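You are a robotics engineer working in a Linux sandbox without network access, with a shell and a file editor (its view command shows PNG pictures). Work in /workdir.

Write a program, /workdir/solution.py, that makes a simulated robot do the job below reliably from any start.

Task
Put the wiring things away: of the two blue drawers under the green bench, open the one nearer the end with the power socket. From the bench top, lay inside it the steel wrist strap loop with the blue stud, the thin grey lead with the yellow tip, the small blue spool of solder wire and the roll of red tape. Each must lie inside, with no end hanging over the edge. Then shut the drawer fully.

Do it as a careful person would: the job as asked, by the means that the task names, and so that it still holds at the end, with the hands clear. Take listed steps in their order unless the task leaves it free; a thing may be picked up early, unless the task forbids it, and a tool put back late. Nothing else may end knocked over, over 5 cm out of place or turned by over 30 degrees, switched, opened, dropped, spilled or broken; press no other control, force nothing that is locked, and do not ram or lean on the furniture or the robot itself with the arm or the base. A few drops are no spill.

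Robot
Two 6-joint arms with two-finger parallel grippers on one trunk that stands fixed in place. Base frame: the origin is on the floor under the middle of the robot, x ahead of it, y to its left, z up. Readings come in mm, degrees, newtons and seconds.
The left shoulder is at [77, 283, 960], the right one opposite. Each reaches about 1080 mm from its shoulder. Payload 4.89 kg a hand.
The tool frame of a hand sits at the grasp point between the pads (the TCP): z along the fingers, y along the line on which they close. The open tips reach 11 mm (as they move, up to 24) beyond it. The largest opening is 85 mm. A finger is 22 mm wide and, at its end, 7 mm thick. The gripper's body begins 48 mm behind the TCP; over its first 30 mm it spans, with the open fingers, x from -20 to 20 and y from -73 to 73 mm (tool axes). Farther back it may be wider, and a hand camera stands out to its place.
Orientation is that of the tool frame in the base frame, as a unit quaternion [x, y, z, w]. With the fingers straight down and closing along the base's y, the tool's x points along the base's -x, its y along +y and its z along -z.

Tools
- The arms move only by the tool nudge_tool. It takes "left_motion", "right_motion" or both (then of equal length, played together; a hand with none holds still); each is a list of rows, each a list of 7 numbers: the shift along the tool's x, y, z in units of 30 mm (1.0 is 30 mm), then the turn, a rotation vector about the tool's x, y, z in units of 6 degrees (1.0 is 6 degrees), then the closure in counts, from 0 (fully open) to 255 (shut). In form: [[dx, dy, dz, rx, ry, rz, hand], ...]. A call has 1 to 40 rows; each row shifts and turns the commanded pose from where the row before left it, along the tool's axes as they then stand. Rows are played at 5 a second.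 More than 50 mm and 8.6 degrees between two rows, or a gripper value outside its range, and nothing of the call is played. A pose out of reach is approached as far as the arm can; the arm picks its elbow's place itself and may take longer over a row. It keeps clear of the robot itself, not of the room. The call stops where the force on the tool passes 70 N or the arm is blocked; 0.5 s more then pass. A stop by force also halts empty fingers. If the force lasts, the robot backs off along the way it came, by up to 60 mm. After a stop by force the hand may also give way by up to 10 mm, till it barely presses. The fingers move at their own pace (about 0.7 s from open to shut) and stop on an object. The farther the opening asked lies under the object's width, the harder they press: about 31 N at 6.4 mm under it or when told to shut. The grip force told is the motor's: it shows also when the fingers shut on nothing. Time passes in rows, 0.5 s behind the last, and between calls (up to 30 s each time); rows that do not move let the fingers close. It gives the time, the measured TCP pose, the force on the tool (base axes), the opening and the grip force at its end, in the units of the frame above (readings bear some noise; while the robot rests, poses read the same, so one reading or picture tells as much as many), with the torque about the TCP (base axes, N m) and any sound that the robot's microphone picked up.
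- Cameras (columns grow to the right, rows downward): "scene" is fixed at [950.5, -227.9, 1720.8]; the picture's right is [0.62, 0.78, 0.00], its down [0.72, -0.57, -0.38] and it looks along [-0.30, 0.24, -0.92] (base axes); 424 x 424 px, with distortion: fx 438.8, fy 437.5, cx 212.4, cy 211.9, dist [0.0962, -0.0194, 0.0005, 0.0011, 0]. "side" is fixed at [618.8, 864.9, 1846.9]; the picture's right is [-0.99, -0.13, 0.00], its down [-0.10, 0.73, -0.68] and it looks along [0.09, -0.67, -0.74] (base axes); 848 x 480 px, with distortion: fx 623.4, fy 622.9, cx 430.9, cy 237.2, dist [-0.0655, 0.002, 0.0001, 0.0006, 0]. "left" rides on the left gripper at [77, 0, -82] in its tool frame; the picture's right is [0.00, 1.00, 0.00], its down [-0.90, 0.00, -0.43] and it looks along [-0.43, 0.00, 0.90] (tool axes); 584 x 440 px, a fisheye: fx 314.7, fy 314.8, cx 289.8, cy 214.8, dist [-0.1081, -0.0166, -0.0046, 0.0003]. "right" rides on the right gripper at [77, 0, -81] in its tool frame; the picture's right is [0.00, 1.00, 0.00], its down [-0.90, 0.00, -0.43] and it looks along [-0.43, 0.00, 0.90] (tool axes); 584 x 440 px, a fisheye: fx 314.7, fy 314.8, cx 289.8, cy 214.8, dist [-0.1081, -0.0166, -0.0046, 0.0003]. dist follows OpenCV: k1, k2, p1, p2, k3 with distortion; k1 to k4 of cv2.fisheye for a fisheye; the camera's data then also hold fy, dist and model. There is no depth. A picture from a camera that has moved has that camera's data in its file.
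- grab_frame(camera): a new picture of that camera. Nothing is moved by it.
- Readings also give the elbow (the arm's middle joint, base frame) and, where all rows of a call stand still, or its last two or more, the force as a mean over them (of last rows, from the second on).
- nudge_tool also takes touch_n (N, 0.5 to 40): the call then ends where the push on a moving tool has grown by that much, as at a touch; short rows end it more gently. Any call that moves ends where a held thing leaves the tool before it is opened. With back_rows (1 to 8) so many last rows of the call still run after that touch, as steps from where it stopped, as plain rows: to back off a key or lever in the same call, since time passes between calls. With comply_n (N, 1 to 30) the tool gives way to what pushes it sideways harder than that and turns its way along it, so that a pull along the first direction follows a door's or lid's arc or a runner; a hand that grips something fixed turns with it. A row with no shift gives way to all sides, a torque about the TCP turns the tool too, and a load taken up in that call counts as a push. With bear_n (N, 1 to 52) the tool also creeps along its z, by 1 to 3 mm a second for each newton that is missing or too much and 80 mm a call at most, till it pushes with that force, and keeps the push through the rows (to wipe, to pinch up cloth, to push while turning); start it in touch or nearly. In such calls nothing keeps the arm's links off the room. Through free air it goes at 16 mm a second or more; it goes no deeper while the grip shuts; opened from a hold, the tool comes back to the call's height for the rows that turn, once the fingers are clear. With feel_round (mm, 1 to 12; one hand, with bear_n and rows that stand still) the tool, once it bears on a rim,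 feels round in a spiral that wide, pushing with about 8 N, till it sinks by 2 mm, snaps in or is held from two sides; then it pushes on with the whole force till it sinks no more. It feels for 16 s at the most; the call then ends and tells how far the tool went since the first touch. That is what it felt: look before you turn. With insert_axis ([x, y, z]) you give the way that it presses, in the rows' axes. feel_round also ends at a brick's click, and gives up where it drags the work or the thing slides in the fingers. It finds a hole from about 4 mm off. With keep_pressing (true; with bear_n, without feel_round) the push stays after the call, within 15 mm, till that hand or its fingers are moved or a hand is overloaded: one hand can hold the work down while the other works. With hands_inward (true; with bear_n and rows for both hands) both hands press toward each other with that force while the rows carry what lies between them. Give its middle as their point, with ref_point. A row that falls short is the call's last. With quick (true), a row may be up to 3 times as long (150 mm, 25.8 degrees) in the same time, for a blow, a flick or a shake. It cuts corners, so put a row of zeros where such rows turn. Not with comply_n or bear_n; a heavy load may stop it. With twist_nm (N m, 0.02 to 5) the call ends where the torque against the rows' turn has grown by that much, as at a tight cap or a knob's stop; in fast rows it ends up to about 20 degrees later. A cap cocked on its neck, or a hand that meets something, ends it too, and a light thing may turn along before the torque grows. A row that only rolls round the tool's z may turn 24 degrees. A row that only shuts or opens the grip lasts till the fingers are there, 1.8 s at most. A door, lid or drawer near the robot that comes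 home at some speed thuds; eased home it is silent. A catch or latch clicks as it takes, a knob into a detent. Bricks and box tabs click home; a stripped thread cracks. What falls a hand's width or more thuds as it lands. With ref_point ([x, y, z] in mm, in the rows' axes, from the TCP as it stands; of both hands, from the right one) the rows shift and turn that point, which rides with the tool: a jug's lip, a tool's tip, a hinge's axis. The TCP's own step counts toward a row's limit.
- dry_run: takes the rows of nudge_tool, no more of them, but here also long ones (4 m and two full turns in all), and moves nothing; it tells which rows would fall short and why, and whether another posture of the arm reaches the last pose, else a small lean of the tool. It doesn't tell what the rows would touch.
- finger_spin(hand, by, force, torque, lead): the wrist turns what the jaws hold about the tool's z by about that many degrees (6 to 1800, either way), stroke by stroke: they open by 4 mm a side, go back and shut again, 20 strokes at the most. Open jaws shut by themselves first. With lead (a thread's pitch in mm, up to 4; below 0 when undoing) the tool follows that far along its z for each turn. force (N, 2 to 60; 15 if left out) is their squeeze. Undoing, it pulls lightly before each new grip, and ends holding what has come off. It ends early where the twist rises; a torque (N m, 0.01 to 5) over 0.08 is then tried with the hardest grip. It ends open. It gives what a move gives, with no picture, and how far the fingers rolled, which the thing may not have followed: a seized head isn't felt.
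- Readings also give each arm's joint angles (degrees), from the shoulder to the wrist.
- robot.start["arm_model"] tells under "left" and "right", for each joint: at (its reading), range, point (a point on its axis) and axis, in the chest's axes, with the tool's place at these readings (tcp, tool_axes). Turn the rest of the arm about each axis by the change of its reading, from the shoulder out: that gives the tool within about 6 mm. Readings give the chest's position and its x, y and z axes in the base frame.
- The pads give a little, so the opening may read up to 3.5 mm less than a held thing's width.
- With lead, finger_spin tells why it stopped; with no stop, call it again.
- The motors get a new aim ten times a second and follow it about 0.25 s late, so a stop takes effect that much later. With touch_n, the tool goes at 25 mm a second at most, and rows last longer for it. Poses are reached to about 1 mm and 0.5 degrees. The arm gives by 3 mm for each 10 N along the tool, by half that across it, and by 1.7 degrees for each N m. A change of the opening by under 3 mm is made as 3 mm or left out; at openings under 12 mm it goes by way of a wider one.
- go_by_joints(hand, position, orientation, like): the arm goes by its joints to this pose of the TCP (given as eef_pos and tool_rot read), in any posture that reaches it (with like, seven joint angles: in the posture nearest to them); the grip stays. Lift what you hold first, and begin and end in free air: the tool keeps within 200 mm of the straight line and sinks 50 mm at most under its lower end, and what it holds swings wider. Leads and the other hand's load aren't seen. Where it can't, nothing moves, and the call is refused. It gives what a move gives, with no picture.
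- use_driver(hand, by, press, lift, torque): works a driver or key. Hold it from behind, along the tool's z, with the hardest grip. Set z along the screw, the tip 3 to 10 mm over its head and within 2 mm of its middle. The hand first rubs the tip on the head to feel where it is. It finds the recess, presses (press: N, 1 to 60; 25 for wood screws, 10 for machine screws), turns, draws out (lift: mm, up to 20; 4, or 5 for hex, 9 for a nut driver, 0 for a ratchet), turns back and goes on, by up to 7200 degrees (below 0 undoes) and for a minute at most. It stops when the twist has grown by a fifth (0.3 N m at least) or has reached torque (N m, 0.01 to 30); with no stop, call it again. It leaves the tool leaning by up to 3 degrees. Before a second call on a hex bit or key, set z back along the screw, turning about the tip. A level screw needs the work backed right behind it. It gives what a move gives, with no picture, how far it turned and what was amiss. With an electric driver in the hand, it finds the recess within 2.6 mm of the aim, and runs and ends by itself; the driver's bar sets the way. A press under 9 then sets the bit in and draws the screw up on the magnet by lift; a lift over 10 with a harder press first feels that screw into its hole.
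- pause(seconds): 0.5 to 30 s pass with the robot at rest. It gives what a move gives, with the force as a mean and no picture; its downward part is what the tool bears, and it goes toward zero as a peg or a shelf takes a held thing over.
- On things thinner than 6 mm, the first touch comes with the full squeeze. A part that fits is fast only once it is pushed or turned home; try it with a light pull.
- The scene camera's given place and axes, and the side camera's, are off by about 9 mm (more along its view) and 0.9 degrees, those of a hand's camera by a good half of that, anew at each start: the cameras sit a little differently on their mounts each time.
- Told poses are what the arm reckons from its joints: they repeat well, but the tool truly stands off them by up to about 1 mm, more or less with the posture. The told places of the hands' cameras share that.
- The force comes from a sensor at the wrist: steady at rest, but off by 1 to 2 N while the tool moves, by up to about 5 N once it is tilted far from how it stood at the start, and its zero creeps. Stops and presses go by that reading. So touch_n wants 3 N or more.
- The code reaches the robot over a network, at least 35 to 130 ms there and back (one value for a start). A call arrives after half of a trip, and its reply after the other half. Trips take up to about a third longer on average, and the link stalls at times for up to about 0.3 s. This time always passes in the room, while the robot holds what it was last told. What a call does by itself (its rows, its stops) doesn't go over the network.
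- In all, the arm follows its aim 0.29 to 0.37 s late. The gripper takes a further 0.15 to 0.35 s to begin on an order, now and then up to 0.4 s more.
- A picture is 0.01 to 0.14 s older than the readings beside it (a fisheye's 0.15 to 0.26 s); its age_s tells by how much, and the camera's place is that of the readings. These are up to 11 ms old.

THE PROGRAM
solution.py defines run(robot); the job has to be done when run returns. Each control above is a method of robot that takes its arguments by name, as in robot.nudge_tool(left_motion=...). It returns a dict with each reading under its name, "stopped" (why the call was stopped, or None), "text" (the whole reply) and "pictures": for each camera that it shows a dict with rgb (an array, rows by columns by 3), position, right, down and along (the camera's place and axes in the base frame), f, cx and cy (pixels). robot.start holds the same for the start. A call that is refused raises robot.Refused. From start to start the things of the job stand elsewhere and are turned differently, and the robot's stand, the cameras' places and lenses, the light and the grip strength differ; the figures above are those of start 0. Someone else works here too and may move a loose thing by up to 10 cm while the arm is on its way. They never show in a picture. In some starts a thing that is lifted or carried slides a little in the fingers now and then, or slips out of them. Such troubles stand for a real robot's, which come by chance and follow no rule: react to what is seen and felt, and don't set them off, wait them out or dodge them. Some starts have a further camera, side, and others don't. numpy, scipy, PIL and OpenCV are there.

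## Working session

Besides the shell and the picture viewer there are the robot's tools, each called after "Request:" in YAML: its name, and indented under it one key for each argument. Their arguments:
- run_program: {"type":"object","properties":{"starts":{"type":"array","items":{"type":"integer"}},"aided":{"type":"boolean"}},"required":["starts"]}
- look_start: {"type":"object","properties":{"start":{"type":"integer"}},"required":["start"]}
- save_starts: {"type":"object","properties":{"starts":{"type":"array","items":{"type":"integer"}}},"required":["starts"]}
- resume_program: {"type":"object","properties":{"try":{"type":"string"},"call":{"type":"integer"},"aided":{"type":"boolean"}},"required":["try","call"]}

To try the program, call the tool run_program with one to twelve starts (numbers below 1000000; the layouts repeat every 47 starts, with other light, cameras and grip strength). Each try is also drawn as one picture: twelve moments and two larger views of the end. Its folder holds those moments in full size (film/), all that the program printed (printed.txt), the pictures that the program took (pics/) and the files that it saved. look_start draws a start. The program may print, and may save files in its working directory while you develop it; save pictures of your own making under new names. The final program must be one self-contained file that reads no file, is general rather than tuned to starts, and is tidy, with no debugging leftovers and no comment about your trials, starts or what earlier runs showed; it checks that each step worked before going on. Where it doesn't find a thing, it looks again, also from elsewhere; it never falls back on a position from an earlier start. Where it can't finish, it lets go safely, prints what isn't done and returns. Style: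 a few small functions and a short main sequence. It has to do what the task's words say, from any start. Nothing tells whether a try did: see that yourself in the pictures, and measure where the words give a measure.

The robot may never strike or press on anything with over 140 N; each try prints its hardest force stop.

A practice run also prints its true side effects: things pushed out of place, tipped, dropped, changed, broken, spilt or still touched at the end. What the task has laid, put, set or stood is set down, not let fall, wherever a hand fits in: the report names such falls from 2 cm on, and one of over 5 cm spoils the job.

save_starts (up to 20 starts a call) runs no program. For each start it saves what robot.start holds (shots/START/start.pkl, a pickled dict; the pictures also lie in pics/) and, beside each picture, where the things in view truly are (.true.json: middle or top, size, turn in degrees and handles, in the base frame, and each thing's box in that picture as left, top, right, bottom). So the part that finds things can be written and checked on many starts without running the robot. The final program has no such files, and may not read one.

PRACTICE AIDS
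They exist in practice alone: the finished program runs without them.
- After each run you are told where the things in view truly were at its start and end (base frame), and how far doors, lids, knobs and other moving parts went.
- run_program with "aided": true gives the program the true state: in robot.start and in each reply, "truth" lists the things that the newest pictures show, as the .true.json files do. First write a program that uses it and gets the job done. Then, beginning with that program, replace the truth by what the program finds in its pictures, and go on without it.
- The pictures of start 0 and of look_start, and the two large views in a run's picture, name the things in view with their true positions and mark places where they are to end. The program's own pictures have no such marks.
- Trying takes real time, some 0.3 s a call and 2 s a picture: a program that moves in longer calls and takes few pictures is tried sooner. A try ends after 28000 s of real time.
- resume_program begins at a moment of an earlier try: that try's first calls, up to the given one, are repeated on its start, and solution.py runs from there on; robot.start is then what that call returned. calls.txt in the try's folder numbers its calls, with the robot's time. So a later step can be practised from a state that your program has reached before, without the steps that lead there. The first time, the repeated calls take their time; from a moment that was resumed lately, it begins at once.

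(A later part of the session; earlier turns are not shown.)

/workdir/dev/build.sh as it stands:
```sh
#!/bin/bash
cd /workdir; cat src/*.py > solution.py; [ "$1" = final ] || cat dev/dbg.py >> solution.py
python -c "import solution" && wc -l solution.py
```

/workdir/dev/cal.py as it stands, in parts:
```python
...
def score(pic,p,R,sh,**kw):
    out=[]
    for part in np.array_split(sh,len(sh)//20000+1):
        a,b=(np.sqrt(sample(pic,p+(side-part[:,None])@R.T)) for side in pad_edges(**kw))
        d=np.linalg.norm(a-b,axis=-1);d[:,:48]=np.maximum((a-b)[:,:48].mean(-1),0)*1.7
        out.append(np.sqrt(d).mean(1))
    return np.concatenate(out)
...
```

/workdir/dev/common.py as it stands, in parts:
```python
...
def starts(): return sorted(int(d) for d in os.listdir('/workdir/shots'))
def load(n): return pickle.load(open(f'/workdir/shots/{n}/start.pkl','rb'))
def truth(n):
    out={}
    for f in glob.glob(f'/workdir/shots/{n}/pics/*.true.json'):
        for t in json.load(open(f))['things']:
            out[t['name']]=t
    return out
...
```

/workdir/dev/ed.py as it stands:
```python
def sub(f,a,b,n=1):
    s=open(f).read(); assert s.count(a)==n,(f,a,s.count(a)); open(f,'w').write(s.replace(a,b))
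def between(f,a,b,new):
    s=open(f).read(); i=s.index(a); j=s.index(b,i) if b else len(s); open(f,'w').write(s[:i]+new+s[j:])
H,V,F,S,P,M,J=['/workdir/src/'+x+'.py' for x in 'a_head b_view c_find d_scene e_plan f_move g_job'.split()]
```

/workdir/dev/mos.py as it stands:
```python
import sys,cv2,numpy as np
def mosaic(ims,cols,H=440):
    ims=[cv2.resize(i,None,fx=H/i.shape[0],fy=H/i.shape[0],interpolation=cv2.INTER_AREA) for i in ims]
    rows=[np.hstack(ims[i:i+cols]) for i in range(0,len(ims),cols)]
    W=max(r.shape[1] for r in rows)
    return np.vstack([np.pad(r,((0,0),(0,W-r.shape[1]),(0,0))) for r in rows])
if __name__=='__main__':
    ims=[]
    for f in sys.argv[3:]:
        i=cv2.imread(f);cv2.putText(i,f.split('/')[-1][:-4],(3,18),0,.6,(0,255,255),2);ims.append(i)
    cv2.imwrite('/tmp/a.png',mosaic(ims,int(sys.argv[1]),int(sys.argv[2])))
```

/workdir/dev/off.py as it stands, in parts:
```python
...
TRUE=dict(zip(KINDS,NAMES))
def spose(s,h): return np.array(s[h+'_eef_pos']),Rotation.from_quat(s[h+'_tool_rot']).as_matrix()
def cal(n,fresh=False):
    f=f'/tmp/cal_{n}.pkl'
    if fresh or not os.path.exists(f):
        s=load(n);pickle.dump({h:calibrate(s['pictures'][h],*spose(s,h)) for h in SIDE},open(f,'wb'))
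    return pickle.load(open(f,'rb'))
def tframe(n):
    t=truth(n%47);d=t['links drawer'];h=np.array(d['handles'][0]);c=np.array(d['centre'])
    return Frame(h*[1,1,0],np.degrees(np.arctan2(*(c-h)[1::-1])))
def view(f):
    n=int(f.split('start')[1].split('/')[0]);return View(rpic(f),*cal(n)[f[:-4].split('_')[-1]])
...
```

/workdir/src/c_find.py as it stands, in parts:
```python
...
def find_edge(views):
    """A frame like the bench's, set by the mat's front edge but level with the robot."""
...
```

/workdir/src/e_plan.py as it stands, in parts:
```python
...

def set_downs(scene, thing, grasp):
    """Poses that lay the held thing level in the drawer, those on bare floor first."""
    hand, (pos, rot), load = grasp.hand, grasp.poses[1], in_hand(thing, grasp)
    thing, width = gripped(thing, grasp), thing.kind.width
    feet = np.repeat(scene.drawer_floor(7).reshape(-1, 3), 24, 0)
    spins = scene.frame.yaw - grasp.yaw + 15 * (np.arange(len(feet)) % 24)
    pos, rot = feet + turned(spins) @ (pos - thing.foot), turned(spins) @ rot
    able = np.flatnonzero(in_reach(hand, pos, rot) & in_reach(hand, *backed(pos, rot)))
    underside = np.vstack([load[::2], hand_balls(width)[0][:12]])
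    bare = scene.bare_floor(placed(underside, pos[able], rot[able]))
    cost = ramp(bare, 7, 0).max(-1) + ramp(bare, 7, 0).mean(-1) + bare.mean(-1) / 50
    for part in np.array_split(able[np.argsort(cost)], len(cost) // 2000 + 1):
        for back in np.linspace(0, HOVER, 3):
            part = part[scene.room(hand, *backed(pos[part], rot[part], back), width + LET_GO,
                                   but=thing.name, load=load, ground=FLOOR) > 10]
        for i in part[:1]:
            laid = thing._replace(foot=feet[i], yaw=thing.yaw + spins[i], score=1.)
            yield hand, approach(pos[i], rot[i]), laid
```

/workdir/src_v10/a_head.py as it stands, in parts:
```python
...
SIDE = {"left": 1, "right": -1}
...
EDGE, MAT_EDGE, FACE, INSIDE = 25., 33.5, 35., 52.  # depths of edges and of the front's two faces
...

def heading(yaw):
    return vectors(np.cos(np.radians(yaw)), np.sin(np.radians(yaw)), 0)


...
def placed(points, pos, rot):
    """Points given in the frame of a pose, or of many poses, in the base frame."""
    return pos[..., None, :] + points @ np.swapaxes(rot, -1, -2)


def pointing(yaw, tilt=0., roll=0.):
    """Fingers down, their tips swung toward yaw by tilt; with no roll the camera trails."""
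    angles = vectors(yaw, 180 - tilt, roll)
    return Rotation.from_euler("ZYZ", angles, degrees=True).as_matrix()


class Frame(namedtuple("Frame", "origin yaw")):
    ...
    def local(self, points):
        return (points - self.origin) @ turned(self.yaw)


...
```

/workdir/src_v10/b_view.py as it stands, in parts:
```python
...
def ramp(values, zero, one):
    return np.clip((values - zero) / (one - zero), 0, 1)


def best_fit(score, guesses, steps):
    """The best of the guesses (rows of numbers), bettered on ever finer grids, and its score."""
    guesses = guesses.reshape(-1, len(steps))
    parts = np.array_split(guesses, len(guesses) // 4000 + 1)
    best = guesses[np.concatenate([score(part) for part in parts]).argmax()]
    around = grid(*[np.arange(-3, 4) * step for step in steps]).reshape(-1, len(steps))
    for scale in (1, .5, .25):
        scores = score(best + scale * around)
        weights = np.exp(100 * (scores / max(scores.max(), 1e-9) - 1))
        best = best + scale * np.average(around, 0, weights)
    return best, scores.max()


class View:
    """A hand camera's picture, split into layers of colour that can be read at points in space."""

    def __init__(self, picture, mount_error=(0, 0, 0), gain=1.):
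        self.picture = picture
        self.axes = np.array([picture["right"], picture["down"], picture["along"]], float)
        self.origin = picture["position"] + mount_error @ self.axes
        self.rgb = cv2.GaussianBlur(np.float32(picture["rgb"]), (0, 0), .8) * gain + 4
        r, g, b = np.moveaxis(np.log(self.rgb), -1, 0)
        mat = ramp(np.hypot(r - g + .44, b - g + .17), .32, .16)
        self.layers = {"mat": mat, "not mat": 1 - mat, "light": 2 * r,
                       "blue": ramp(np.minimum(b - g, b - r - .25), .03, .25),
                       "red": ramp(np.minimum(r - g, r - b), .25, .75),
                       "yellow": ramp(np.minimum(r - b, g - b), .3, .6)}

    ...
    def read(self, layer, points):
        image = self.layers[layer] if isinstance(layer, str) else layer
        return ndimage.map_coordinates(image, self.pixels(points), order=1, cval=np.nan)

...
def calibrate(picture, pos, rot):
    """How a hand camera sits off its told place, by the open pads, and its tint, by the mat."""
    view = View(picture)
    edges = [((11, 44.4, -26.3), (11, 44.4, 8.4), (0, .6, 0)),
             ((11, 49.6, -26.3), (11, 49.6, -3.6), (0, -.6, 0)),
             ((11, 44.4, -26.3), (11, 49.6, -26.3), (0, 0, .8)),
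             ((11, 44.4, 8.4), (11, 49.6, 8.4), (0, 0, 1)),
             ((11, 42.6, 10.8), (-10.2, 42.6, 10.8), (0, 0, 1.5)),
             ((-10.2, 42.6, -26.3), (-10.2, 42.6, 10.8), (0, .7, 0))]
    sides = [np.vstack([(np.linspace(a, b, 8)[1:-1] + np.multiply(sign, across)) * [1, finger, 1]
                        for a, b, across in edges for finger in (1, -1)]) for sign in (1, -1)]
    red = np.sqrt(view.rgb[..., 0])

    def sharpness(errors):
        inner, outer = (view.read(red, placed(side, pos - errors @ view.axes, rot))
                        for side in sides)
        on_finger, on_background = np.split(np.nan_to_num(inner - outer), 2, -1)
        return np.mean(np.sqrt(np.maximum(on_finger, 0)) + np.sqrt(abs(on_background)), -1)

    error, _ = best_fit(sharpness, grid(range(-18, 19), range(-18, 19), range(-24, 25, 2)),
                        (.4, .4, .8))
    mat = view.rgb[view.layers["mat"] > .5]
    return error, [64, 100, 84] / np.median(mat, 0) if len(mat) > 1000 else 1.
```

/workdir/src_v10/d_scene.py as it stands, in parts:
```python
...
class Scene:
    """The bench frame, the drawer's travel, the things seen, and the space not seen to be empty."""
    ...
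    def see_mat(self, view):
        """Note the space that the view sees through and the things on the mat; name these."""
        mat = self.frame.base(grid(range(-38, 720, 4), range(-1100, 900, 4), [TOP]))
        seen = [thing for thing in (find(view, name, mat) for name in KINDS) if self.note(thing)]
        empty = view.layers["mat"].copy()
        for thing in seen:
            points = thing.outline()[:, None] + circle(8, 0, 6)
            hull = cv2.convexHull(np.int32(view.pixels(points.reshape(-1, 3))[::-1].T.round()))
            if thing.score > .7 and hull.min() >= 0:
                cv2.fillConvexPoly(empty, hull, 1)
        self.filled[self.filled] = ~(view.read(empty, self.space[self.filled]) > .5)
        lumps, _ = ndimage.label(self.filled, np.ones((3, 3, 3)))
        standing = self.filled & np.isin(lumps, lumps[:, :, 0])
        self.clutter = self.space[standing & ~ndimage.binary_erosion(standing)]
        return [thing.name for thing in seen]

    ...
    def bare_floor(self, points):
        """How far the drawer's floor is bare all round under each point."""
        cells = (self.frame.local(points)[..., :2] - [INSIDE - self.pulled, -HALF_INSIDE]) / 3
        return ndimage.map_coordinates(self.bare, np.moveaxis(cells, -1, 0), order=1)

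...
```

```bash
cd /workdir/dev && python - <<'E'
from ed import *
sub(H, '''def heading(yaw):
''', '''def parts(rows):
    """The rows in batches that take little memory to work on."""
    return np.array_split(rows, len(rows) // 2000 + 1)


def heading(yaw):
''')
sub(V, '''    parts = np.array_split(guesses, len(guesses) // 4000 + 1)
    best = guesses[np.concatenate([score(part) for part in parts]).argmax()]
''', '''    best = guesses[np.concatenate([score(part) for part in parts(guesses)]).argmax()]
''')
sub(V, '''(0, 0), .8) * gain + 4''', '''(0, 0), .8) * np.float32(gain) + 4''')
sub(S, '''        self.filled[self.filled] = ~(view.read(empty, self.space[self.filled]) > .5)
''', '''        for points, filled in zip(self.space, self.filled):
            filled[filled] = ~(view.read(empty, points[filled]) > .5)
''')
sub(P, '''    bare = scene.bare_floor(placed(underside, pos[able], rot[able]))
    cost = ramp(bare, 7, 0).max(-1) + ramp(bare, 7, 0).mean(-1) + bare.mean(-1) / 50
    for part in np.array_split(able[np.argsort(cost)], len(cost) // 2000 + 1):
''', '''    cost = [crowding(scene, placed(underside, pos[part], rot[part])) for part in parts(able)]
    for part in parts(able[np.argsort(np.concatenate(cost))]):
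''')
sub(P, '''def set_downs(scene''', '''def crowding(scene, footprints):
    """Least for a footprint that lies on bare floor and leaves the widest patches to the rest."""
    bare = scene.bare_floor(footprints)
    return ramp(bare, 7, 0).max(-1) + ramp(bare, 7, 0).mean(-1) + bare.mean(-1) / 50


def set_downs(scene''')
E
python mem.py 2>&1 | cut -c1-150 | awk '!/see_mat/ || n++<2'; cd ..; dev/build.sh final; awk 'length>100{print FILENAME": "FNR": "length}' src/*.py
```

```text
(79.5703125, 79.5)
calibrate      held    3 peak   30 MB  rss   87 max  112  0.4s
calibrate      held    3 peak   30 MB  rss   87 max  112  0.4s
{'left': (array([-4.8, -2. ,  2.2]), array([1., 1., 1.])), 'right': (array([ 3. , -0.5, -1.6]), array([1.1, 1.1, 1. ]))}
views          held  124 peak  129 MB  rss  209 max  209  0.2s
find_edge      held  124 peak  152 MB  rss  207 max  232  0.1s
Scene          held  150 peak  201 MB  rss  256 max  281  0.1s
see_mat        held  153 peak  174 MB  rss  257 max  281  0.9s
see_mat        held  153 peak  177 MB  rss  265 max  281  1.2s
find_edge      held  152 peak  181 MB  rss  265 max  281  0.3s
find_drawer    held  152 peak  154 MB  rss  265 max  281  0.0s
see_drawer     held  152 peak  154 MB  rss  265 max  281  0.0s
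in wrist strap held  152 peak  159 MB  rss  265 max  281  0.1s
in lead        held  152 peak  154 MB  rss  265 max  281  0.0s
in solder spool held  152 peak  162 MB  rss  265 max  281  0.1s
in tape        held  152 peak  162 MB  rss  265 max  281  0.1s
Thing(name='solder spool', on_edge=False, foot=array([ 869.6, -186.9,  800. ]), yaw=0.0, score=np.float32(0.99851906), doubt=np.float64(6.643153067564
grasps         held  153 peak  158 MB  rss  266 max  281  0.3s
set_downs      held  160 peak  188 MB  rss  270 max  281  0.3s
route          held  153 peak  155 MB  rss  270 max  281  0.0s
Thing(name='tape', on_edge=False, foot=array([773.8, 192.7, 800. ]), yaw=0.0, score=np.float32(0.9933158), doubt=np.float64(8.061425530170776))
grasps         held  153 peak  159 MB  rss  270 max  281  0.7s
set_downs      held  161 peak  188 MB  rss  272 max  281  0.3s
route          held  153 peak  155 MB  rss  272 max  281  0.0s
Thing(name='wrist strap', on_edge=False, foot=array([ 790.3, -324.6,  800. ]), yaw=np.float64(30.055497073375744), score=np.float32(0.9885229), doubt=
grasps         held  154 peak  160 MB  rss  272 max  281  0.3s
set_downs      held  161 peak  189 MB  rss  272 max  281  0.3s
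route          held  153 peak  155 MB  rss  272 max  281  0.0s
Thing(name='lead', on_edge=False, foot=array([ 760.3, -469.5,  800. ]), yaw=np.float64(114.48291763230797), score=np.float32(0.9991765), doubt=np.floa
grasps         held  153 peak  159 MB  rss  272 max  281  0.3s
set_downs      held  160 peak  181 MB  rss  272 max  281  0.2s
route          held  153 peak  155 MB  rss  272 max  281  0.0s
fine grasps    held  160 peak  215 MB  rss  307 max  307  1.9s
960 solution.py
```

Request:
save_starts:
  starts: [500,501,502,503,504,505,506,507,508,509,510,511,512,513,514,515,516,517,518,519]

```text
shots/500: start.pkl, pics/000_scene.true.json, pics/000_right.true.json, pics/000_left.true.json, pics/000_side.true.json
shots/501: start.pkl, pics/000_scene.true.json, pics/000_right.true.json, pics/000_left.true.json, pics/000_side.true.json
shots/502: start.pkl, pics/000_scene.true.json, pics/000_right.true.json, pics/000_left.true.json, pics/000_side.true.json
shots/503: start.pkl, pics/000_scene.true.json, pics/000_right.true.json, pics/000_left.true.json, pics/000_side.true.json
shots/504: start.pkl, pics/000_scene.true.json, pics/000_right.true.json, pics/000_left.true.json, pics/000_side.true.json
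shots/505: start.pkl, pics/000_scene.true.json, pics/000_right.true.json, pics/000_left.true.json, pics/000_side.true.json
shots/506: start.pkl, pics/000_scene.true.json, pics/000_right.true.json, pics/000_left.true.json, pics/000_side.true.json
shots/507: start.pkl, pics/000_scene.true.json, pics/000_right.true.json, pics/000_left.true.json, pics/000_side.true.json
shots/508: start.pkl, pics/000_scene.true.json, pics/000_right.true.json, pics/000_left.true.json, pics/000_side.true.json
shots/509: start.pkl, pics/000_scene.true.json, pics/000_right.true.json, pics/000_left.true.json, pics/000_side.true.json
shots/510: start.pkl, pics/000_scene.true.json, pics/000_right.true.json, pics/000_left.true.json, pics/000_side.true.json
shots/511: start.pkl, pics/000_scene.true.json, pics/000_right.true.json, pics/000_left.true.json, pics/000_side.true.json
shots/512: start.pkl, pics/000_scene.true.json, pics/000_right.true.json, pics/000_left.true.json, pics/000_side.true.json
shots/513: start.pkl, pics/000_scene.true.json, pics/000_right.true.json, pics/000_left.true.json, pics/000_side.true.json
shots/514: start.pkl, pics/000_scene.true.json, pics/000_right.true.json, pics/000_left.true.json, pics/000_side.true.json
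shots/515: start.pkl, pics/000_scene.true.json, pics/000_right.true.json, pics/000_left.true.json, pics/000_side.true.json
shots/516: start.pkl, pics/000_scene.true.json, pics/000_right.true.json, pics/000_left.true.json, pics/000_side.true.json
shots/517: start.pkl, pics/000_scene.true.json, pics/000_right.true.json, pics/000_left.true.json, pics/000_side.true.json
shots/518: start.pkl, pics/000_scene.true.json, pics/000_right.true.json, pics/000_left.true.json, pics/000_side.true.json
shots/519: start.pkl, pics/000_scene.true.json, pics/000_right.true.json, pics/000_left.true.json, pics/000_side.true.json
```

Request:
save_starts:
  starts: [520,521,522,523,524,525,526,527,528,529,530,531,532,533,534,535,536,537,538,539]

```text
shots/520: start.pkl, pics/000_scene.true.json, pics/000_right.true.json, pics/000_left.true.json, pics/000_side.true.json
shots/521: start.pkl, pics/000_scene.true.json, pics/000_right.true.json, pics/000_left.true.json, pics/000_side.true.json
shots/522: start.pkl, pics/000_scene.true.json, pics/000_right.true.json, pics/000_left.true.json, pics/000_side.true.json
shots/523: start.pkl, pics/000_scene.true.json, pics/000_right.true.json, pics/000_left.true.json, pics/000_side.true.json
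shots/524: start.pkl, pics/000_scene.true.json, pics/000_right.true.json, pics/000_left.true.json, pics/000_side.true.json
shots/525: start.pkl, pics/000_scene.true.json, pics/000_right.true.json, pics/000_left.true.json, pics/000_side.true.json
shots/526: start.pkl, pics/000_scene.true.json, pics/000_right.true.json, pics/000_left.true.json, pics/000_side.true.json
shots/527: start.pkl, pics/000_scene.true.json, pics/000_right.true.json, pics/000_left.true.json, pics/000_side.true.json
shots/528: start.pkl, pics/000_scene.true.json, pics/000_right.true.json, pics/000_left.true.json, pics/000_side.true.json
shots/529: start.pkl, pics/000_scene.true.json, pics/000_right.true.json, pics/000_left.true.json, pics/000_side.true.json
shots/530: start.pkl, pics/000_scene.true.json, pics/000_right.true.json, pics/000_left.true.json, pics/000_side.true.json
shots/531: start.pkl, pics/000_scene.true.json, pics/000_right.true.json, pics/000_left.true.json, pics/000_side.true.json
shots/532: start.pkl, pics/000_scene.true.json, pics/000_right.true.json, pics/000_left.true.json, pics/000_side.true.json
shots/533: start.pkl, pics/000_scene.true.json, pics/000_right.true.json, pics/000_left.true.json, pics/000_side.true.json
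shots/534: start.pkl, pics/000_scene.true.json, pics/000_right.true.json, pics/000_left.true.json, pics/000_side.true.json
shots/535: start.pkl, pics/000_scene.true.json, pics/000_right.true.json, pics/000_left.true.json, pics/000_side.true.json
shots/536: start.pkl, pics/000_scene.true.json, pics/000_right.true.json, pics/000_left.true.json, pics/000_side.true.json
shots/537: start.pkl, pics/000_scene.true.json, pics/000_right.true.json, pics/000_left.true.json, pics/000_side.true.json
shots/538: start.pkl, pics/000_scene.true.json, pics/000_right.true.json, pics/000_left.true.json, pics/000_side.true.json
shots/539: start.pkl, pics/000_scene.true.json, pics/000_right.true.json, pics/000_left.true.json, pics/000_side.true.json
```

Request:
save_starts:
  starts: [540,541,542,543,544,545,546,547,548,549,550,551,552,553,554,555,556,557,558,559]

```text
shots/540: start.pkl, pics/000_scene.true.json, pics/000_right.true.json, pics/000_left.true.json, pics/000_side.true.json
shots/541: start.pkl, pics/000_scene.true.json, pics/000_right.true.json, pics/000_left.true.json, pics/000_side.true.json
shots/542: start.pkl, pics/000_scene.true.json, pics/000_right.true.json, pics/000_left.true.json, pics/000_side.true.json
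shots/543: start.pkl, pics/000_scene.true.json, pics/000_right.true.json, pics/000_left.true.json, pics/000_side.true.json
shots/544: start.pkl, pics/000_scene.true.json, pics/000_right.true.json, pics/000_left.true.json, pics/000_side.true.json
shots/545: start.pkl, pics/000_scene.true.json, pics/000_right.true.json, pics/000_left.true.json, pics/000_side.true.json
shots/546: start.pkl, pics/000_scene.true.json, pics/000_right.true.json, pics/000_left.true.json, pics/000_side.true.json
shots/547: start.pkl, pics/000_scene.true.json, pics/000_right.true.json, pics/000_left.true.json, pics/000_side.true.json
shots/548: start.pkl, pics/000_scene.true.json, pics/000_right.true.json, pics/000_left.true.json, pics/000_side.true.json
shots/549: start.pkl, pics/000_scene.true.json, pics/000_right.true.json, pics/000_left.true.json, pics/000_side.true.json
shots/550: start.pkl, pics/000_scene.true.json, pics/000_right.true.json, pics/000_left.true.json, pics/000_side.true.json
shots/551: start.pkl, pics/000_scene.true.json, pics/000_right.true.json, pics/000_left.true.json, pics/000_side.true.json
shots/552: start.pkl, pics/000_scene.true.json, pics/000_right.true.json, pics/000_left.true.json, pics/000_side.true.json
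shots/553: start.pkl, pics/000_scene.true.json, pics/000_right.true.json, pics/000_left.true.json, pics/000_side.true.json
shots/554: start.pkl, pics/000_scene.true.json, pics/000_right.true.json, pics/000_left.true.json, pics/000_side.true.json
shots/555: start.pkl, pics/000_scene.true.json, pics/000_right.true.json, pics/000_left.true.json, pics/000_side.true.json
shots/556: start.pkl, pics/000_scene.true.json, pics/000_right.true.json, pics/000_left.true.json, pics/000_side.true.json
shots/557: start.pkl, pics/000_scene.true.json, pics/000_right.true.json, pics/000_left.true.json, pics/000_side.true.json
shots/558: start.pkl, pics/000_scene.true.json, pics/000_right.true.json, pics/000_left.true.json, pics/000_side.true.json
shots/559: start.pkl, pics/000_scene.true.json, pics/000_right.true.json, pics/000_left.true.json, pics/000_side.true.json
```

```bash
cd /workdir/dev && python - <<'E'
from ed import *
sub(V, '''class View:
''', '''def smoothed(picture, gain=1.):
    return cv2.GaussianBlur(np.float32(picture["rgb"]), (0, 0), .8) * np.float32(gain) + 4


class View:
''')
sub(V, '''        self.rgb = cv2.GaussianBlur(np.float32(picture["rgb"]), (0, 0), .8) * np.float32(gain) + 4
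        r, g, b = np.moveaxis(np.log(self.rgb), -1, 0)
''', '''        r, g, b = np.moveaxis(np.log(smoothed(picture, gain)), -1, 0)
''')
sub(V, '    view = View(picture)\n', '    view, rgb = View(picture), smoothed(picture)\n')
sub(V, 'view.rgb', 'rgb', 2)
E
cat > first.py <<'E'
from off import *
rows=[]
for n in [n for n in starts() if n>=int(sys.argv[1])]:
    s=load(n);c=cal(n,True);V=[View(s['pictures'][h],*c[h]) for h in SIDE];e=find_edge(V);T=tframe(n);t=truth(n)
    px=[int((View(s['pictures'][h]).layers['mat']>.5).sum()/1000) for h in SIDE]
    if e is None: print(n,'NO EDGE',px);continue
    sc=Scene(e)
    for v in V: sc.see_mat(v)
    errs={k[:2]:int(np.linalg.norm((th.foot-t[TRUE[k]]['centre']+5*(k[0]=='w')*heading(t[TRUE[k]]['yaw']))[:2])) for k,th in sc.things.items()}
    rows.append([n,e.yaw-T.yaw,T.local(e.origin)[0],*px,*c['left'][0],*c['right'][0],*(c['left'][1]*np.ones(3)),*(c['right'][1]*np.ones(3)),*spose(s,'left')[0],*spose(s,'right')[0],max(errs.values(),default=0),len(errs)])
    if max(errs.values(),default=0)>20 or abs(rows[-1][1])>2 or abs(rows[-1][2])>10 or min(px)<10: print(n,np.array(rows[-1][1:5]),errs)
R=np.array(rows);np.set_printoptions(precision=2,linewidth=250)
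for k,sl in dict(edge=np.s_[1:3],px=np.s_[3:5],mount=np.s_[5:11],gain=np.s_[11:17],pos=np.s_[17:23],err=np.s_[23:]).items(): print(k,R[:,sl].min(0),R[:,sl].max(0))
E
python first.py 500
```

```text
edge [-0.6  -4.64] [0.64 3.42]
px [11. 27.] [ 94. 106.]
mount [-10.47  -7.61 -13.38  -9.56  -5.23 -13.21] [ 7.38  5.92 13.83  8.36 12.08 12.62]
gain [0.82 0.82 0.77 0.77 0.81 0.74] [1.5  1.49 1.52 1.43 1.42 1.43]
pos [ 467.6  -79.2 1012.1  372.8 -636.3 1012.7] [ 690.4  438.9 1117.6  685.4  -51.6 1119. ]
err [1. 1.] [15.  4.]
```

```bash
cd /workdir && dev/build.sh final && cd dev && python - <<'E'
from off import *
R={}
for n in [n for n in starts() if n>=500]:
    s=load(n);c=cal(n);L,Rr=[spose(s,h)[0] for h in SIDE];T=tframe(n)
    g=np.array([c[h][1]*np.ones(3) for h in SIDE]);
    noise=max(np.median(abs(np.float32(s['pictures'][h]['rgb'])-cv2.GaussianBlur(np.float32(s['pictures'][h]['rgb']),(0,0),1))[100:300,150:450]) for h in SIDE)
    sharp=min(np.percentile(abs(cv2.Laplacian(cv2.GaussianBlur(np.log(np.float32(s['pictures'][h]['rgb'][...,1])+4),(0,0),.7),-1))[250:400,130:450],99) for h in SIDE)
    R[n]=dict(dark=g.mean(1).max(),bright=-g.mean(1).min(),cast=(g.max(1)/g.min(1)).max(),near=-np.linalg.norm(L-Rr),mount=max(np.linalg.norm(c[h][0]) for h in SIDE),left=-L[1],rightx=-Rr[0],over=max(T.local(L)[0],T.local(Rr)[0]),noise=noise,blur=-sharp,rot=max(np.linalg.norm(spose(s,h)[1]-pointing(0)) for h in SIDE))
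for k in R[500]: print(k,[(n,n%47,round(float(R[n][k]),2)) for n in sorted(R,key=lambda n:-R[n][k])[:3]])
E
```

```text
963 solution.py
dark [(512, 42, 1.5), (506, 36, 1.42), (524, 7, 1.28)]
bright [(541, 24, -0.78), (518, 1, -0.81), (511, 41, -0.81)]
cast [(510, 40, 1.33), (516, 46, 1.25), (500, 30, 1.23)]
near [(541, 24, -413.96), (521, 4, -417.02), (556, 39, -423.12)]
mount [(501, 31, 14.54), (509, 39, 14.11), (540, 23, 14.05)]
left [(545, 28, 79.2), (558, 41, 79.1), (555, 38, 53.6)]
rightx [(545, 28, -372.8), (508, 38, -437.1), (555, 38, -463.7)]
over [(505, 35, 105.05), (542, 25, 102.44), (508, 38, 65.97)]
noise [(501, 31, 1.56), (522, 5, 1.47), (528, 11, 1.45)]
blur [(535, 18, -0.19), (542, 25, -0.23), (524, 7, -0.26)]
rot [(521, 4, 0.01), (518, 1, 0.01), (500, 30, 0.01)]
```

Request:
run_program:
  starts: [92,512,506,541,510,501,545,558,505,535,542,500]

```text
start 92: the program ran to its end; ended at 374 s after 196 calls; force stops 0; side effects: none; picture: runs/018_start92/film.png
truly, at the start (base frame, mm): links drawer middle [853.0, 47.0, 633.0], slid to 0.0 (shut 0.0, open 363.0); steel wrist band middle [799.0, -319.0, 808.0], turned 33.0 degrees; crimped lead middle [765.0, -467.0, 804.0], turned 115.0 degrees; solder wire spool middle [873.0, -187.0, 818.0], turned -92.0 degrees; insulating tape middle [770.0, 193.0, 809.0], turned -94.0 degrees; battery link middle [793.0, 406.0, 809.0], turned -99.0 degrees; loose-sleeved battery link middle [885.0, -460.0, 805.0], turned -97.0 degrees; battery link middle [827.0, 395.0, 809.0], turned -94.0 degrees
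truly, at the end (base frame, mm): links drawer middle [853.0, 47.0, 633.0], slid to 0.0 (shut 0.0, open 363.0); steel wrist band middle [779.0, 170.0, 613.0], turned -49.0 degrees; crimped lead middle [798.0, 15.0, 609.0], turned -97.0 degrees; solder wire spool middle [911.0, 136.0, 623.0], turned -41.0 degrees; insulating tape middle [851.0, -51.0, 614.0], turned 68.0 degrees; mixing stick middle [636.0, -783.0, 803.0], turned -92.0 degrees
truly, parts that move: links drawer slides from 0 (shut) to 363 (open) mm: 0 at the start, 0 to 335.8 on the way, 0 at the end; heat gun switch slides from 0 (shut) to 14 (open) mm: 0 at the start, 0 to 0 on the way, 0 at the end; continuity tester power switch turns from 0 (shut) to 90 (open) degrees: 0 at the start, 0 to 0 on the way, 0 at the end; continuity tester lid turns from 0 (shut) to 85 (open) degrees: -0 at the start, -0 to -0 on the way, -0 at the end; continuity tester start button slides from 0 (shut) to 4 (open) mm: -0 at the start, -0 to -0 on the way, -0 at the end
A try to put away the tape failed: the left hand did not arrive: stopped in row 9 (left hand): the held thing left the tool; the commanded pose is now the measured one
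All four lie in the shut drawer.

start 512: the program ran to its end; ended at 329 s after 179 calls; force stops 0; side effects: none; picture: runs/018_start512/film.png
truly, at the start (base frame, mm): links drawer middle [890.0, 19.0, 633.0], slid to 0.0 (shut 0.0, open 363.0); steel wrist band middle [753.0, -210.0, 808.0], turned -179.0 degrees; crimped lead middle [826.0, -121.0, 804.0], turned 79.0 degrees; solder wire spool middle [1088.0, -230.0, 818.0], turned 162.0 degrees; insulating tape middle [819.0, 165.0, 809.0], turned -67.0 degrees; battery link middle [822.0, 376.0, 809.0], turned -97.0 degrees; battery link middle [856.0, 366.0, 809.0], turned -93.0 degrees; links tray middle [873.0, 372.0, 820.0], turned -95.0 degrees; battery link middle [891.0, 364.0, 809.0], turned -93.0 degrees; heat gun switch middle [997.0, 117.0, 977.0], slid to 0.0 (shut 0.0, open 14.0); battery link middle [926.0, 367.0, 809.0], turned -96.0 degrees; heat gun middle [1014.0, 51.0, 885.0], turned -75.0 degrees
truly, at the end (base frame, mm): links drawer middle [890.0, 19.0, 633.0], slid to 0.0 (shut 0.0, open 363.0); steel wrist band middle [804.0, 131.0, 613.0], turned 140.0 degrees; crimped lead middle [829.0, -77.0, 609.0], turned -170.0 degrees; solder wire spool middle [960.0, -132.0, 623.0], turned 122.0 degrees; insulating tape middle [954.0, 109.0, 614.0], turned -137.0 degrees
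truly, parts that move: links drawer slides from 0 (shut) to 363 (open) mm: 0 at the start, 0 to 338.7 on the way, 0 at the end; heat gun switch slides from 0 (shut) to 14 (open) mm: 0 at the start, 0 to 0 on the way, 0 at the end; continuity tester power switch turns from 0 (shut) to 90 (open) degrees: 0 at the start, 0 to 0 on the way, 0 at the end; continuity tester lid turns from 0 (shut) to 85 (open) degrees: -0 at the start, -0 to -0 on the way, -0 at the end; continuity tester start button slides from 0 (shut) to 4 (open) mm: -0 at the start, -0 to -0 on the way, -0 at the end
All four lie in the shut drawer.

start 506: the program ran to its end; ended at 333 s after 175 calls; force stops 0; side effects: none; picture: runs/018_start506/film.png
truly, at the start (base frame, mm): links drawer middle [892.0, 48.0, 633.0], slid to 0.0 (shut 0.0, open 363.0); steel wrist band middle [1064.0, -235.0, 808.0], turned -27.0 degrees; crimped lead middle [781.0, -371.0, 804.0], turned 164.0 degrees; solder wire spool middle [938.0, -286.0, 818.0], turned 152.0 degrees; insulating tape middle [812.0, -68.0, 809.0], turned -1.0 degrees; loose-sleeved battery link middle [925.0, -459.0, 805.0], turned -97.0 degrees; hardener cup middle [861.0, -663.0, 847.0], turned -67.0 degrees
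truly, at the end (base frame, mm): links drawer middle [892.0, 48.0, 633.0], slid to -0.0 (shut 0.0, open 363.0); steel wrist band middle [805.0, 172.0, 613.0], turned 104.0 degrees; crimped lead middle [898.0, -66.0, 609.0], turned 128.0 degrees; solder wire spool middle [956.0, 139.0, 623.0], turned -125.0 degrees; insulating tape middle [797.0, -82.0, 614.0], turned 93.0 degrees; mixing stick middle [676.0, -783.0, 803.0], turned -92.0 degrees
truly, parts that move: links drawer slides from 0 (shut) to 363 (open) mm: 0 at the start, 0 to 339 on the way, -0 at the end; heat gun switch slides from 0 (shut) to 14 (open) mm: 0 at the start, 0 to 0 on the way, 0 at the end; continuity tester power switch turns from 0 (shut) to 90 (open) degrees: 0 at the start, 0 to 0 on the way, 0 at the end; continuity tester lid turns from 0 (shut) to 85 (open) degrees: -0 at the start, -0 to -0 on the way, -0 at the end; continuity tester start button slides from 0 (shut) to 4 (open) mm: -0 at the start, -0 to -0 on the way, -0 at the end
All four lie in the shut drawer.

start 541: the program ran to its end; ended at 531 s after 276 calls; force stops 0; side effects: none; picture: runs/018_start541/film.png
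truly, at the start (base frame, mm): links drawer middle [893.0, 216.0, 633.0], slid to 0.0 (shut 0.0, open 363.0); steel wrist band middle [957.0, -94.0, 808.0], turned -146.0 degrees; crimped lead middle [1062.0, -70.0, 804.0], turned -74.0 degrees; solder wire spool middle [768.0, -68.0, 818.0], turned 76.0 degrees; insulating tape middle [817.0, 243.0, 809.0], turned 133.0 degrees; heat gun switch middle [982.0, 331.0, 977.0], slid to 0.0 (shut 0.0, open 14.0); battery link middle [766.0, 557.0, 809.0], turned -88.0 degrees
truly, at the end (base frame, mm): links drawer middle [893.0, 216.0, 633.0], slid to 0.0 (shut 0.0, open 363.0); steel wrist band middle [796.0, 317.0, 613.0], turned -51.0 degrees; crimped lead middle [970.0, 311.0, 609.0], turned 169.0 degrees; solder wire spool middle [868.0, 143.0, 623.0], turned -10.0 degrees; insulating tape middle [923.0, 77.0, 614.0], turned -133.0 degrees
truly, parts that move: links drawer slides from 0 (shut) to 363 (open) mm: 0 at the start, 0 to 336.8 on the way, 0 at the end; heat gun switch slides from 0 (shut) to 14 (open) mm: 0 at the start, 0 to 0 on the way, 0 at the end; continuity tester power switch turns from 0 (shut) to 90 (open) degrees: 0 at the start, 0 to 0 on the way, 0 at the end; continuity tester lid turns from 0 (shut) to 85 (open) degrees: -0 at the start, -0 to -0 on the way, -0 at the end; continuity tester start button slides from 0 (shut) to 4 (open) mm: -0 at the start, -0 to -0 on the way, -0 at the end
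A try to put away the wrist strap failed: the fingers do not hold it
A try to put away the wrist strap failed: the right hand did not arrive: stopped in row 11 (right hand): the held thing left the tool; the commanded pose is now the measured one
A try to put away the wrist strap failed: the fingers do not hold it
A try to put away the wrist strap failed: the fingers do not hold it
A try to put away the lead failed: the fingers do not hold it
All four lie in the shut drawer.

start 510: the program ran to its end; ended at 370 s after 189 calls; force stops 0; side effects: none; picture: runs/018_start510/film.png
truly, at the start (base frame, mm): links drawer middle [858.0, 116.0, 633.0], slid to 0.0 (shut 0.0, open 363.0); steel wrist band middle [699.0, -143.0, 808.0], turned 148.0 degrees; crimped lead middle [711.0, -15.0, 804.0], turned -123.0 degrees; solder wire spool middle [901.0, -134.0, 818.0], turned 33.0 degrees; insulating tape middle [808.0, 242.0, 809.0], turned 79.0 degrees; battery link middle [771.0, 469.0, 809.0], turned -94.0 degrees; heat gun switch middle [960.0, 219.0, 977.0], slid to 0.0 (shut 0.0, open 14.0); battery link middle [806.0, 461.0, 809.0], turned -90.0 degrees; links tray middle [823.0, 468.0, 820.0], turned -92.0 degrees; battery link middle [841.0, 460.0, 809.0], turned -90.0 degrees; heat gun middle [980.0, 154.0, 885.0], turned -72.0 degrees; battery link middle [876.0, 465.0, 809.0], turned -94.0 degrees
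truly, at the end (base frame, mm): links drawer middle [858.0, 116.0, 633.0], slid to -0.0 (shut 0.0, open 363.0); steel wrist band middle [772.0, 228.0, 613.0], turned -50.0 degrees; crimped lead middle [853.0, 31.0, 609.0], turned 133.0 degrees; solder wire spool middle [903.0, 206.0, 623.0], turned 31.0 degrees; insulating tape middle [823.0, -16.0, 614.0], turned 86.0 degrees
truly, parts that move: links drawer slides from 0 (shut) to 363 (open) mm: 0 at the start, 0 to 338.1 on the way, -0 at the end; heat gun switch slides from 0 (shut) to 14 (open) mm: 0 at the start, 0 to 0 on the way, 0 at the end; continuity tester power switch turns from 0 (shut) to 90 (open) degrees: 0 at the start, 0 to 0 on the way, 0 at the end; continuity tester lid turns from 0 (shut) to 85 (open) degrees: -0 at the start, -0 to -0 on the way, -0 at the end; continuity tester start button slides from 0 (shut) to 4 (open) mm: -0 at the start, -0 to -0 on the way, -0 at the end
A try to put away the lead failed: the fingers do not hold it
All four lie in the shut drawer.

start 501: the program ran to its end; ended at 329 s after 171 calls; force stops 0; side effects: none; picture: runs/018_start501/film.png
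truly, at the start (base frame, mm): links drawer middle [882.0, 89.0, 633.0], slid to 0.0 (shut 0.0, open 363.0); steel wrist band middle [934.0, -240.0, 808.0], turned -28.0 degrees; crimped lead middle [814.0, -302.0, 804.0], turned -79.0 degrees; solder wire spool middle [854.0, 21.0, 818.0], turned -115.0 degrees; insulating tape middle [811.0, 197.0, 809.0], turned 103.0 degrees; heat gun switch middle [988.0, 188.0, 977.0], slid to 0.0 (shut 0.0, open 14.0); battery link middle [811.0, 446.0, 809.0], turned -97.0 degrees; battery link middle [845.0, 436.0, 809.0], turned -92.0 degrees; links tray middle [862.0, 442.0, 820.0], turned -95.0 degrees; battery link middle [880.0, 434.0, 809.0], turned -93.0 degrees; heat gun middle [1005.0, 122.0, 885.0], turned -75.0 degrees; battery link middle [915.0, 437.0, 809.0], turned -96.0 degrees; battery link middle [804.0, 82.0, 610.0], turned -98.0 degrees
truly, at the end (base frame, mm): links drawer middle [882.0, 89.0, 633.0], slid to -0.0 (shut 0.0, open 363.0); steel wrist band middle [794.0, 208.0, 613.0], turned 137.0 degrees; crimped lead middle [922.0, 173.0, 612.0], turned -65.0 degrees; solder wire spool middle [839.0, 19.0, 623.0], turned 129.0 degrees; insulating tape middle [882.0, -46.0, 614.0], turned -163.0 degrees
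truly, parts that move: links drawer slides from 0 (shut) to 363 (open) mm: 0 at the start, 0 to 338.2 on the way, -0 at the end; heat gun switch slides from 0 (shut) to 14 (open) mm: 0 at the start, 0 to 0 on the way, 0 at the end; continuity tester power switch turns from 0 (shut) to 90 (open) degrees: 0 at the start, 0 to 0 on the way, 0 at the end; continuity tester lid turns from 0 (shut) to 85 (open) degrees: -0 at the start, -0 to -0 on the way, -0 at the end; continuity tester start button slides from 0 (shut) to 4 (open) mm: -0 at the start, -0 to -0 on the way, -0 at the end
All four lie in the shut drawer.

start 545: the program ran to its end; ended at 3134 s after 1828 calls; force stops 0; side effects: none; picture: runs/018_start545/film.png
truly, at the start (base frame, mm): links drawer middle [956.0, -493.0, 633.0], slid to 0.0 (shut 0.0, open 363.0); steel wrist band middle [666.0, -653.0, 808.0], turned -36.0 degrees; crimped lead middle [840.0, -720.0, 804.0], turned -162.0 degrees; solder wire spool middle [902.0, -932.0, 818.0], turned 20.0 degrees; insulating tape middle [706.0, -557.0, 809.0], turned -169.0 degrees
truly, at the end (base frame, mm): links drawer middle [956.0, -493.0, 633.0], slid to -0.0 (shut 0.0, open 363.0); steel wrist band middle [948.0, -349.0, 613.0], turned 102.0 degrees; crimped lead middle [909.0, -516.0, 609.0], turned 37.0 degrees; solder wire spool middle [902.0, -932.0, 818.0], turned 20.0 degrees; insulating tape middle [808.0, -553.0, 614.0], turned 103.0 degrees
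truly, parts that move: links drawer slides from 0 (shut) to 363 (open) mm: 0 at the start, 0 to 339.2 on the way, -0 at the end; heat gun switch slides from 0 (shut) to 14 (open) mm: 0 at the start, 0 to 0 on the way, 0 at the end; continuity tester power switch turns from 0 (shut) to 90 (open) degrees: 0 at the start, 0 to 0 on the way, 0 at the end; continuity tester lid turns from 0 (shut) to 85 (open) degrees: -0 at the start, -0 to -0 on the way, -0 at the end; continuity tester start button slides from 0 (shut) to 4 (open) mm: -0 at the start, -0 to -0 on the way, -0 at the end
A try to put away the solder spool failed: it does not lie where a hand can lift it
A try to put away the solder spool failed: it does not lie where a hand can lift it
A try to put away the solder spool failed: it does not lie where a hand can lift it
A try to put away the solder spool failed: it does not lie where a hand can lift it
A try to put away the solder spool failed: it does not lie where a hand can lift it
A try to put away the tape failed: the fingers do not hold it
A try to put away the solder spool failed: it does not lie where a hand can lift it
A try to put away the solder spool failed: it does not lie where a hand can lift it
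A try to put away the solder spool failed: it does not lie where a hand can lift it
A try to put away the solder spool failed: it does not lie where a hand can lift it
A try to put away the solder spool failed: it does not lie where a hand can lift it
Not done: the solder spool is not in the drawer.

start 558: the program ran to its end; ended at 332 s after 172 calls; force stops 0; side effects: none; picture: runs/018_start558/film.png
truly, at the start (base frame, mm): links drawer middle [782.0, -496.0, 633.0], slid to 0.0 (shut 0.0, open 363.0); steel wrist band middle [802.0, -724.0, 808.0], turned -177.0 degrees; crimped lead middle [372.0, -784.0, 804.0], turned -50.0 degrees; solder wire spool middle [754.0, -812.0, 818.0], turned 119.0 degrees; insulating tape middle [742.0, -475.0, 809.0], turned -152.0 degrees; heat gun switch middle [926.0, -480.0, 977.0], slid to 0.0 (shut 0.0, open 14.0)
truly, at the end (base frame, mm): links drawer middle [782.0, -496.0, 633.0], slid to 0.0 (shut 0.0, open 363.0); steel wrist band middle [706.0, -546.0, 613.0], turned 55.0 degrees; crimped lead middle [863.0, -413.0, 609.0], turned 94.0 degrees; solder wire spool middle [759.0, -657.0, 623.0], turned 57.0 degrees; insulating tape middle [786.0, -361.0, 614.0], turned -3.0 degrees; loose-sleeved battery link middle [516.0, -929.0, 805.0], turned -132.0 degrees
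truly, parts that move: links drawer slides from 0 (shut) to 363 (open) mm: 0 at the start, 0 to 336.7 on the way, 0 at the end; heat gun switch slides from 0 (shut) to 14 (open) mm: 0 at the start, 0 to 0 on the way, 0 at the end; continuity tester power switch turns from 0 (shut) to 90 (open) degrees: 0 at the start, 0 to 0 on the way, 0 at the end; continuity tester lid turns from 0 (shut) to 85 (open) degrees: -0 at the start, -0 to -0 on the way, -0 at the end; continuity tester start button slides from 0 (shut) to 4 (open) mm: -0 at the start, -0 to -0 on the way, -0 at the end
All four lie in the shut drawer.

start 505: the program ran to its end; ended at 336 s after 176 calls; force stops 0; side effects: none; picture: runs/018_start505/film.png
truly, at the start (base frame, mm): links drawer middle [778.0, 96.0, 633.0], slid to 0.0 (shut 0.0, open 363.0); steel wrist band middle [975.0, -156.0, 808.0], turned -57.0 degrees; crimped lead middle [622.0, -48.0, 804.0], turned 85.0 degrees; solder wire spool middle [856.0, -37.0, 818.0], turned -176.0 degrees; insulating tape middle [728.0, 217.0, 809.0], turned -116.0 degrees; heat gun switch middle [867.0, 210.0, 977.0], slid to 0.0 (shut 0.0, open 14.0); heat gun middle [895.0, 148.0, 885.0], turned -66.0 degrees; battery link middle [687.0, 432.0, 809.0], turned -83.0 degrees; battery link middle [652.0, 437.0, 809.0], turned -88.0 degrees; links tray middle [704.0, 441.0, 820.0], turned -86.0 degrees; battery link middle [722.0, 436.0, 809.0], turned -84.0 degrees; battery link middle [756.0, 445.0, 809.0], turned -87.0 degrees
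truly, at the end (base frame, mm): links drawer middle [778.0, 96.0, 633.0], slid to 0.0 (shut 0.0, open 363.0); steel wrist band middle [707.0, -54.0, 613.0], turned -148.0 degrees; crimped lead middle [767.0, 16.0, 609.0], turned -86.0 degrees; solder wire spool middle [820.0, 179.0, 623.0], turned -127.0 degrees; insulating tape middle [678.0, 197.0, 614.0], turned -82.0 degrees
truly, parts that move: links drawer slides from 0 (shut) to 363 (open) mm: 0 at the start, 0 to 338.2 on the way, 0 at the end; heat gun switch slides from 0 (shut) to 14 (open) mm: 0 at the start, 0 to 0 on the way, 0 at the end; continuity tester power switch turns from 0 (shut) to 90 (open) degrees: 0 at the start, 0 to 0 on the way, 0 at the end; continuity tester lid turns from 0 (shut) to 85 (open) degrees: -0 at the start, -0 to -0 on the way, -0 at the end; continuity tester start button slides from 0 (shut) to 4 (open) mm: -0 at the start, -0 to -0 on the way, -0 at the end
All four lie in the shut drawer.

start 535: the program ran to its end; ended at 435 s after 215 calls; force stops 0; side effects: none; picture: runs/018_start535/film.png
truly, at the start (base frame, mm): links drawer middle [847.0, 267.0, 633.0], slid to 0.0 (shut 0.0, open 363.0); steel wrist band middle [946.0, 3.0, 808.0], turned -48.0 degrees; crimped lead middle [796.0, -275.0, 804.0], turned -165.0 degrees; solder wire spool middle [769.0, -83.0, 818.0], turned -138.0 degrees; insulating tape middle [807.0, 388.0, 809.0], turned -91.0 degrees; battery link middle [717.0, 606.0, 809.0], turned -87.0 degrees; battery link middle [753.0, 602.0, 809.0], turned -82.0 degrees; heat gun switch middle [935.0, 382.0, 977.0], slid to 0.0 (shut 0.0, open 14.0); links tray middle [769.0, 611.0, 820.0], turned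 -85.0 degrees; battery link middle [787.0, 606.0, 809.0], turned -83.0 degrees; battery link middle [822.0, 615.0, 809.0], turned -86.0 degrees; heat gun middle [964.0, 320.0, 885.0], turned -65.0 degrees
truly, at the end (base frame, mm): links drawer middle [847.0, 267.0, 633.0], slid to -0.0 (shut 0.0, open 363.0); steel wrist band middle [856.0, 406.0, 615.0], turned 98.0 degrees; crimped lead middle [876.0, 157.0, 609.0], turned 140.0 degrees; solder wire spool middle [821.0, 145.0, 623.0], turned -141.0 degrees; insulating tape middle [751.0, 372.0, 614.0], turned 53.0 degrees
truly, parts that move: links drawer slides from 0 (shut) to 363 (open) mm: 0 at the start, 0 to 336.9 on the way, -0 at the end; heat gun switch slides from 0 (shut) to 14 (open) mm: 0 at the start, 0 to 0 on the way, 0 at the end; continuity tester power switch turns from 0 (shut) to 90 (open) degrees: 0 at the start, 0 to 0 on the way, 0 at the end; continuity tester lid turns from 0 (shut) to 85 (open) degrees: -0 at the start, -0 to -0 on the way, -0 at the end; continuity tester start button slides from 0 (shut) to 4 (open) mm: -0 at the start, -0 to -0 on the way, -0 at the end
A try to put away the solder spool failed: it is not to be seen in the drawer
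All four lie in the shut drawer.

start 542: the program ran to its end; ended at 388 s after 206 calls; force stops 0; side effects: none; picture: runs/018_start542/film.png
truly, at the start (base frame, mm): links drawer middle [621.0, -576.0, 633.0], slid to 0.0 (shut 0.0, open 363.0); steel wrist band middle [455.0, -605.0, 808.0], turned -163.0 degrees; crimped lead middle [316.0, -647.0, 804.0], turned -141.0 degrees; solder wire spool middle [693.0, -841.0, 818.0], turned -142.0 degrees; insulating tape middle [626.0, -364.0, 809.0], turned -57.0 degrees; heat gun switch middle [766.0, -582.0, 977.0], slid to 0.0 (shut 0.0, open 14.0); heat gun middle [732.0, -641.0, 885.0], turned -120.0 degrees; battery link middle [824.0, -274.0, 809.0], turned -142.0 degrees; battery link middle [561.0, -526.0, 610.0], turned -143.0 degrees
truly, at the end (base frame, mm): links drawer middle [621.0, -576.0, 633.0], slid to 0.0 (shut 0.0, open 363.0); steel wrist band middle [645.0, -441.0, 615.0], turned -106.0 degrees; crimped lead middle [716.0, -548.0, 609.0], turned -110.0 degrees; solder wire spool middle [755.0, -564.0, 623.0], turned -9.0 degrees; insulating tape middle [628.0, -623.0, 623.0], turned -12.0 degrees; loose-sleeved battery link middle [297.0, -968.0, 805.0], turned -140.0 degrees; continuity tester power switch middle [555.0, -956.0, 846.0], turned to 0.0 degrees (shut 0.0, open 90.0); heat gun middle [732.0, -641.0, 885.0], turned -120.0 degrees; heat gun switch middle [766.0, -582.0, 977.0], slid to 0.0 (shut 0.0, open 14.0); continuity tester start button middle [475.0, -1032.0, 852.0], slid to -0.0 (shut 0.0, open 4.0); loose-sleeved battery link middle [342.0, -1021.0, 805.0], turned -140.0 degrees
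truly, parts that move: links drawer slides from 0 (shut) to 363 (open) mm: 0 at the start, 0 to 338.5 on the way, 0 at the end; heat gun switch slides from 0 (shut) to 14 (open) mm: 0 at the start, 0 to 0 on the way, 0 at the end; continuity tester power switch turns from 0 (shut) to 90 (open) degrees: 0 at the start, 0 to 0 on the way, 0 at the end; continuity tester start button slides from 0 (shut) to 4 (open) mm: -0 at the start, -0 to -0 on the way, -0 at the end; continuity tester lid turns from 0 (shut) to 85 (open) degrees: -0 at the start, -0 to -0 on the way, -0 at the end
A try to put away the solder spool failed: the right hand did not arrive: stopped in row 24 (right hand): the held thing left the tool; the commanded pose is now the measured one
A try to put away the solder spool failed: the right hand did not arrive: stopped in row 21 (right hand): the held thing left the tool; the commanded pose is now the measured one
All four lie in the shut drawer.

start 500: the program ran to its end; ended at 328 s after 170 calls; force stops 0; side effects: none; picture: runs/018_start500/film.png
truly, at the start (base frame, mm): links drawer middle [876.0, 91.0, 633.0], slid to 0.0 (shut 0.0, open 363.0); steel wrist band middle [1052.0, -127.0, 808.0], turned -92.0 degrees; crimped lead middle [845.0, -143.0, 804.0], turned 10.0 degrees; solder wire spool middle [1042.0, -233.0, 818.0], turned -28.0 degrees; insulating tape middle [718.0, 19.0, 809.0], turned 13.0 degrees
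truly, at the end (base frame, mm): links drawer middle [876.0, 91.0, 633.0], slid to 0.0 (shut 0.0, open 363.0); steel wrist band middle [947.0, -57.0, 613.0], turned -144.0 degrees; crimped lead middle [858.0, 14.0, 609.0], turned -52.0 degrees; solder wire spool middle [761.0, -40.0, 623.0], turned -154.0 degrees; insulating tape middle [797.0, 212.0, 614.0], turned 72.0 degrees; mixing stick middle [659.0, -740.0, 803.0], turned -92.0 degrees
truly, parts that move: links drawer slides from 0 (shut) to 363 (open) mm: 0 at the start, 0 to 337.3 on the way, 0 at the end; heat gun switch slides from 0 (shut) to 14 (open) mm: 0 at the start, 0 to 0 on the way, 0 at the end; continuity tester power switch turns from 0 (shut) to 90 (open) degrees: 0 at the start, 0 to 0 on the way, -0 at the end; continuity tester lid turns from 0 (shut) to 85 (open) degrees: -0 at the start, -0 to -0 on the way, -0 at the end; continuity tester start button slides from 0 (shut) to 4 (open) mm: -0 at the start, -0 to -0 on the way, -0 at the end
All four lie in the shut drawer.
```

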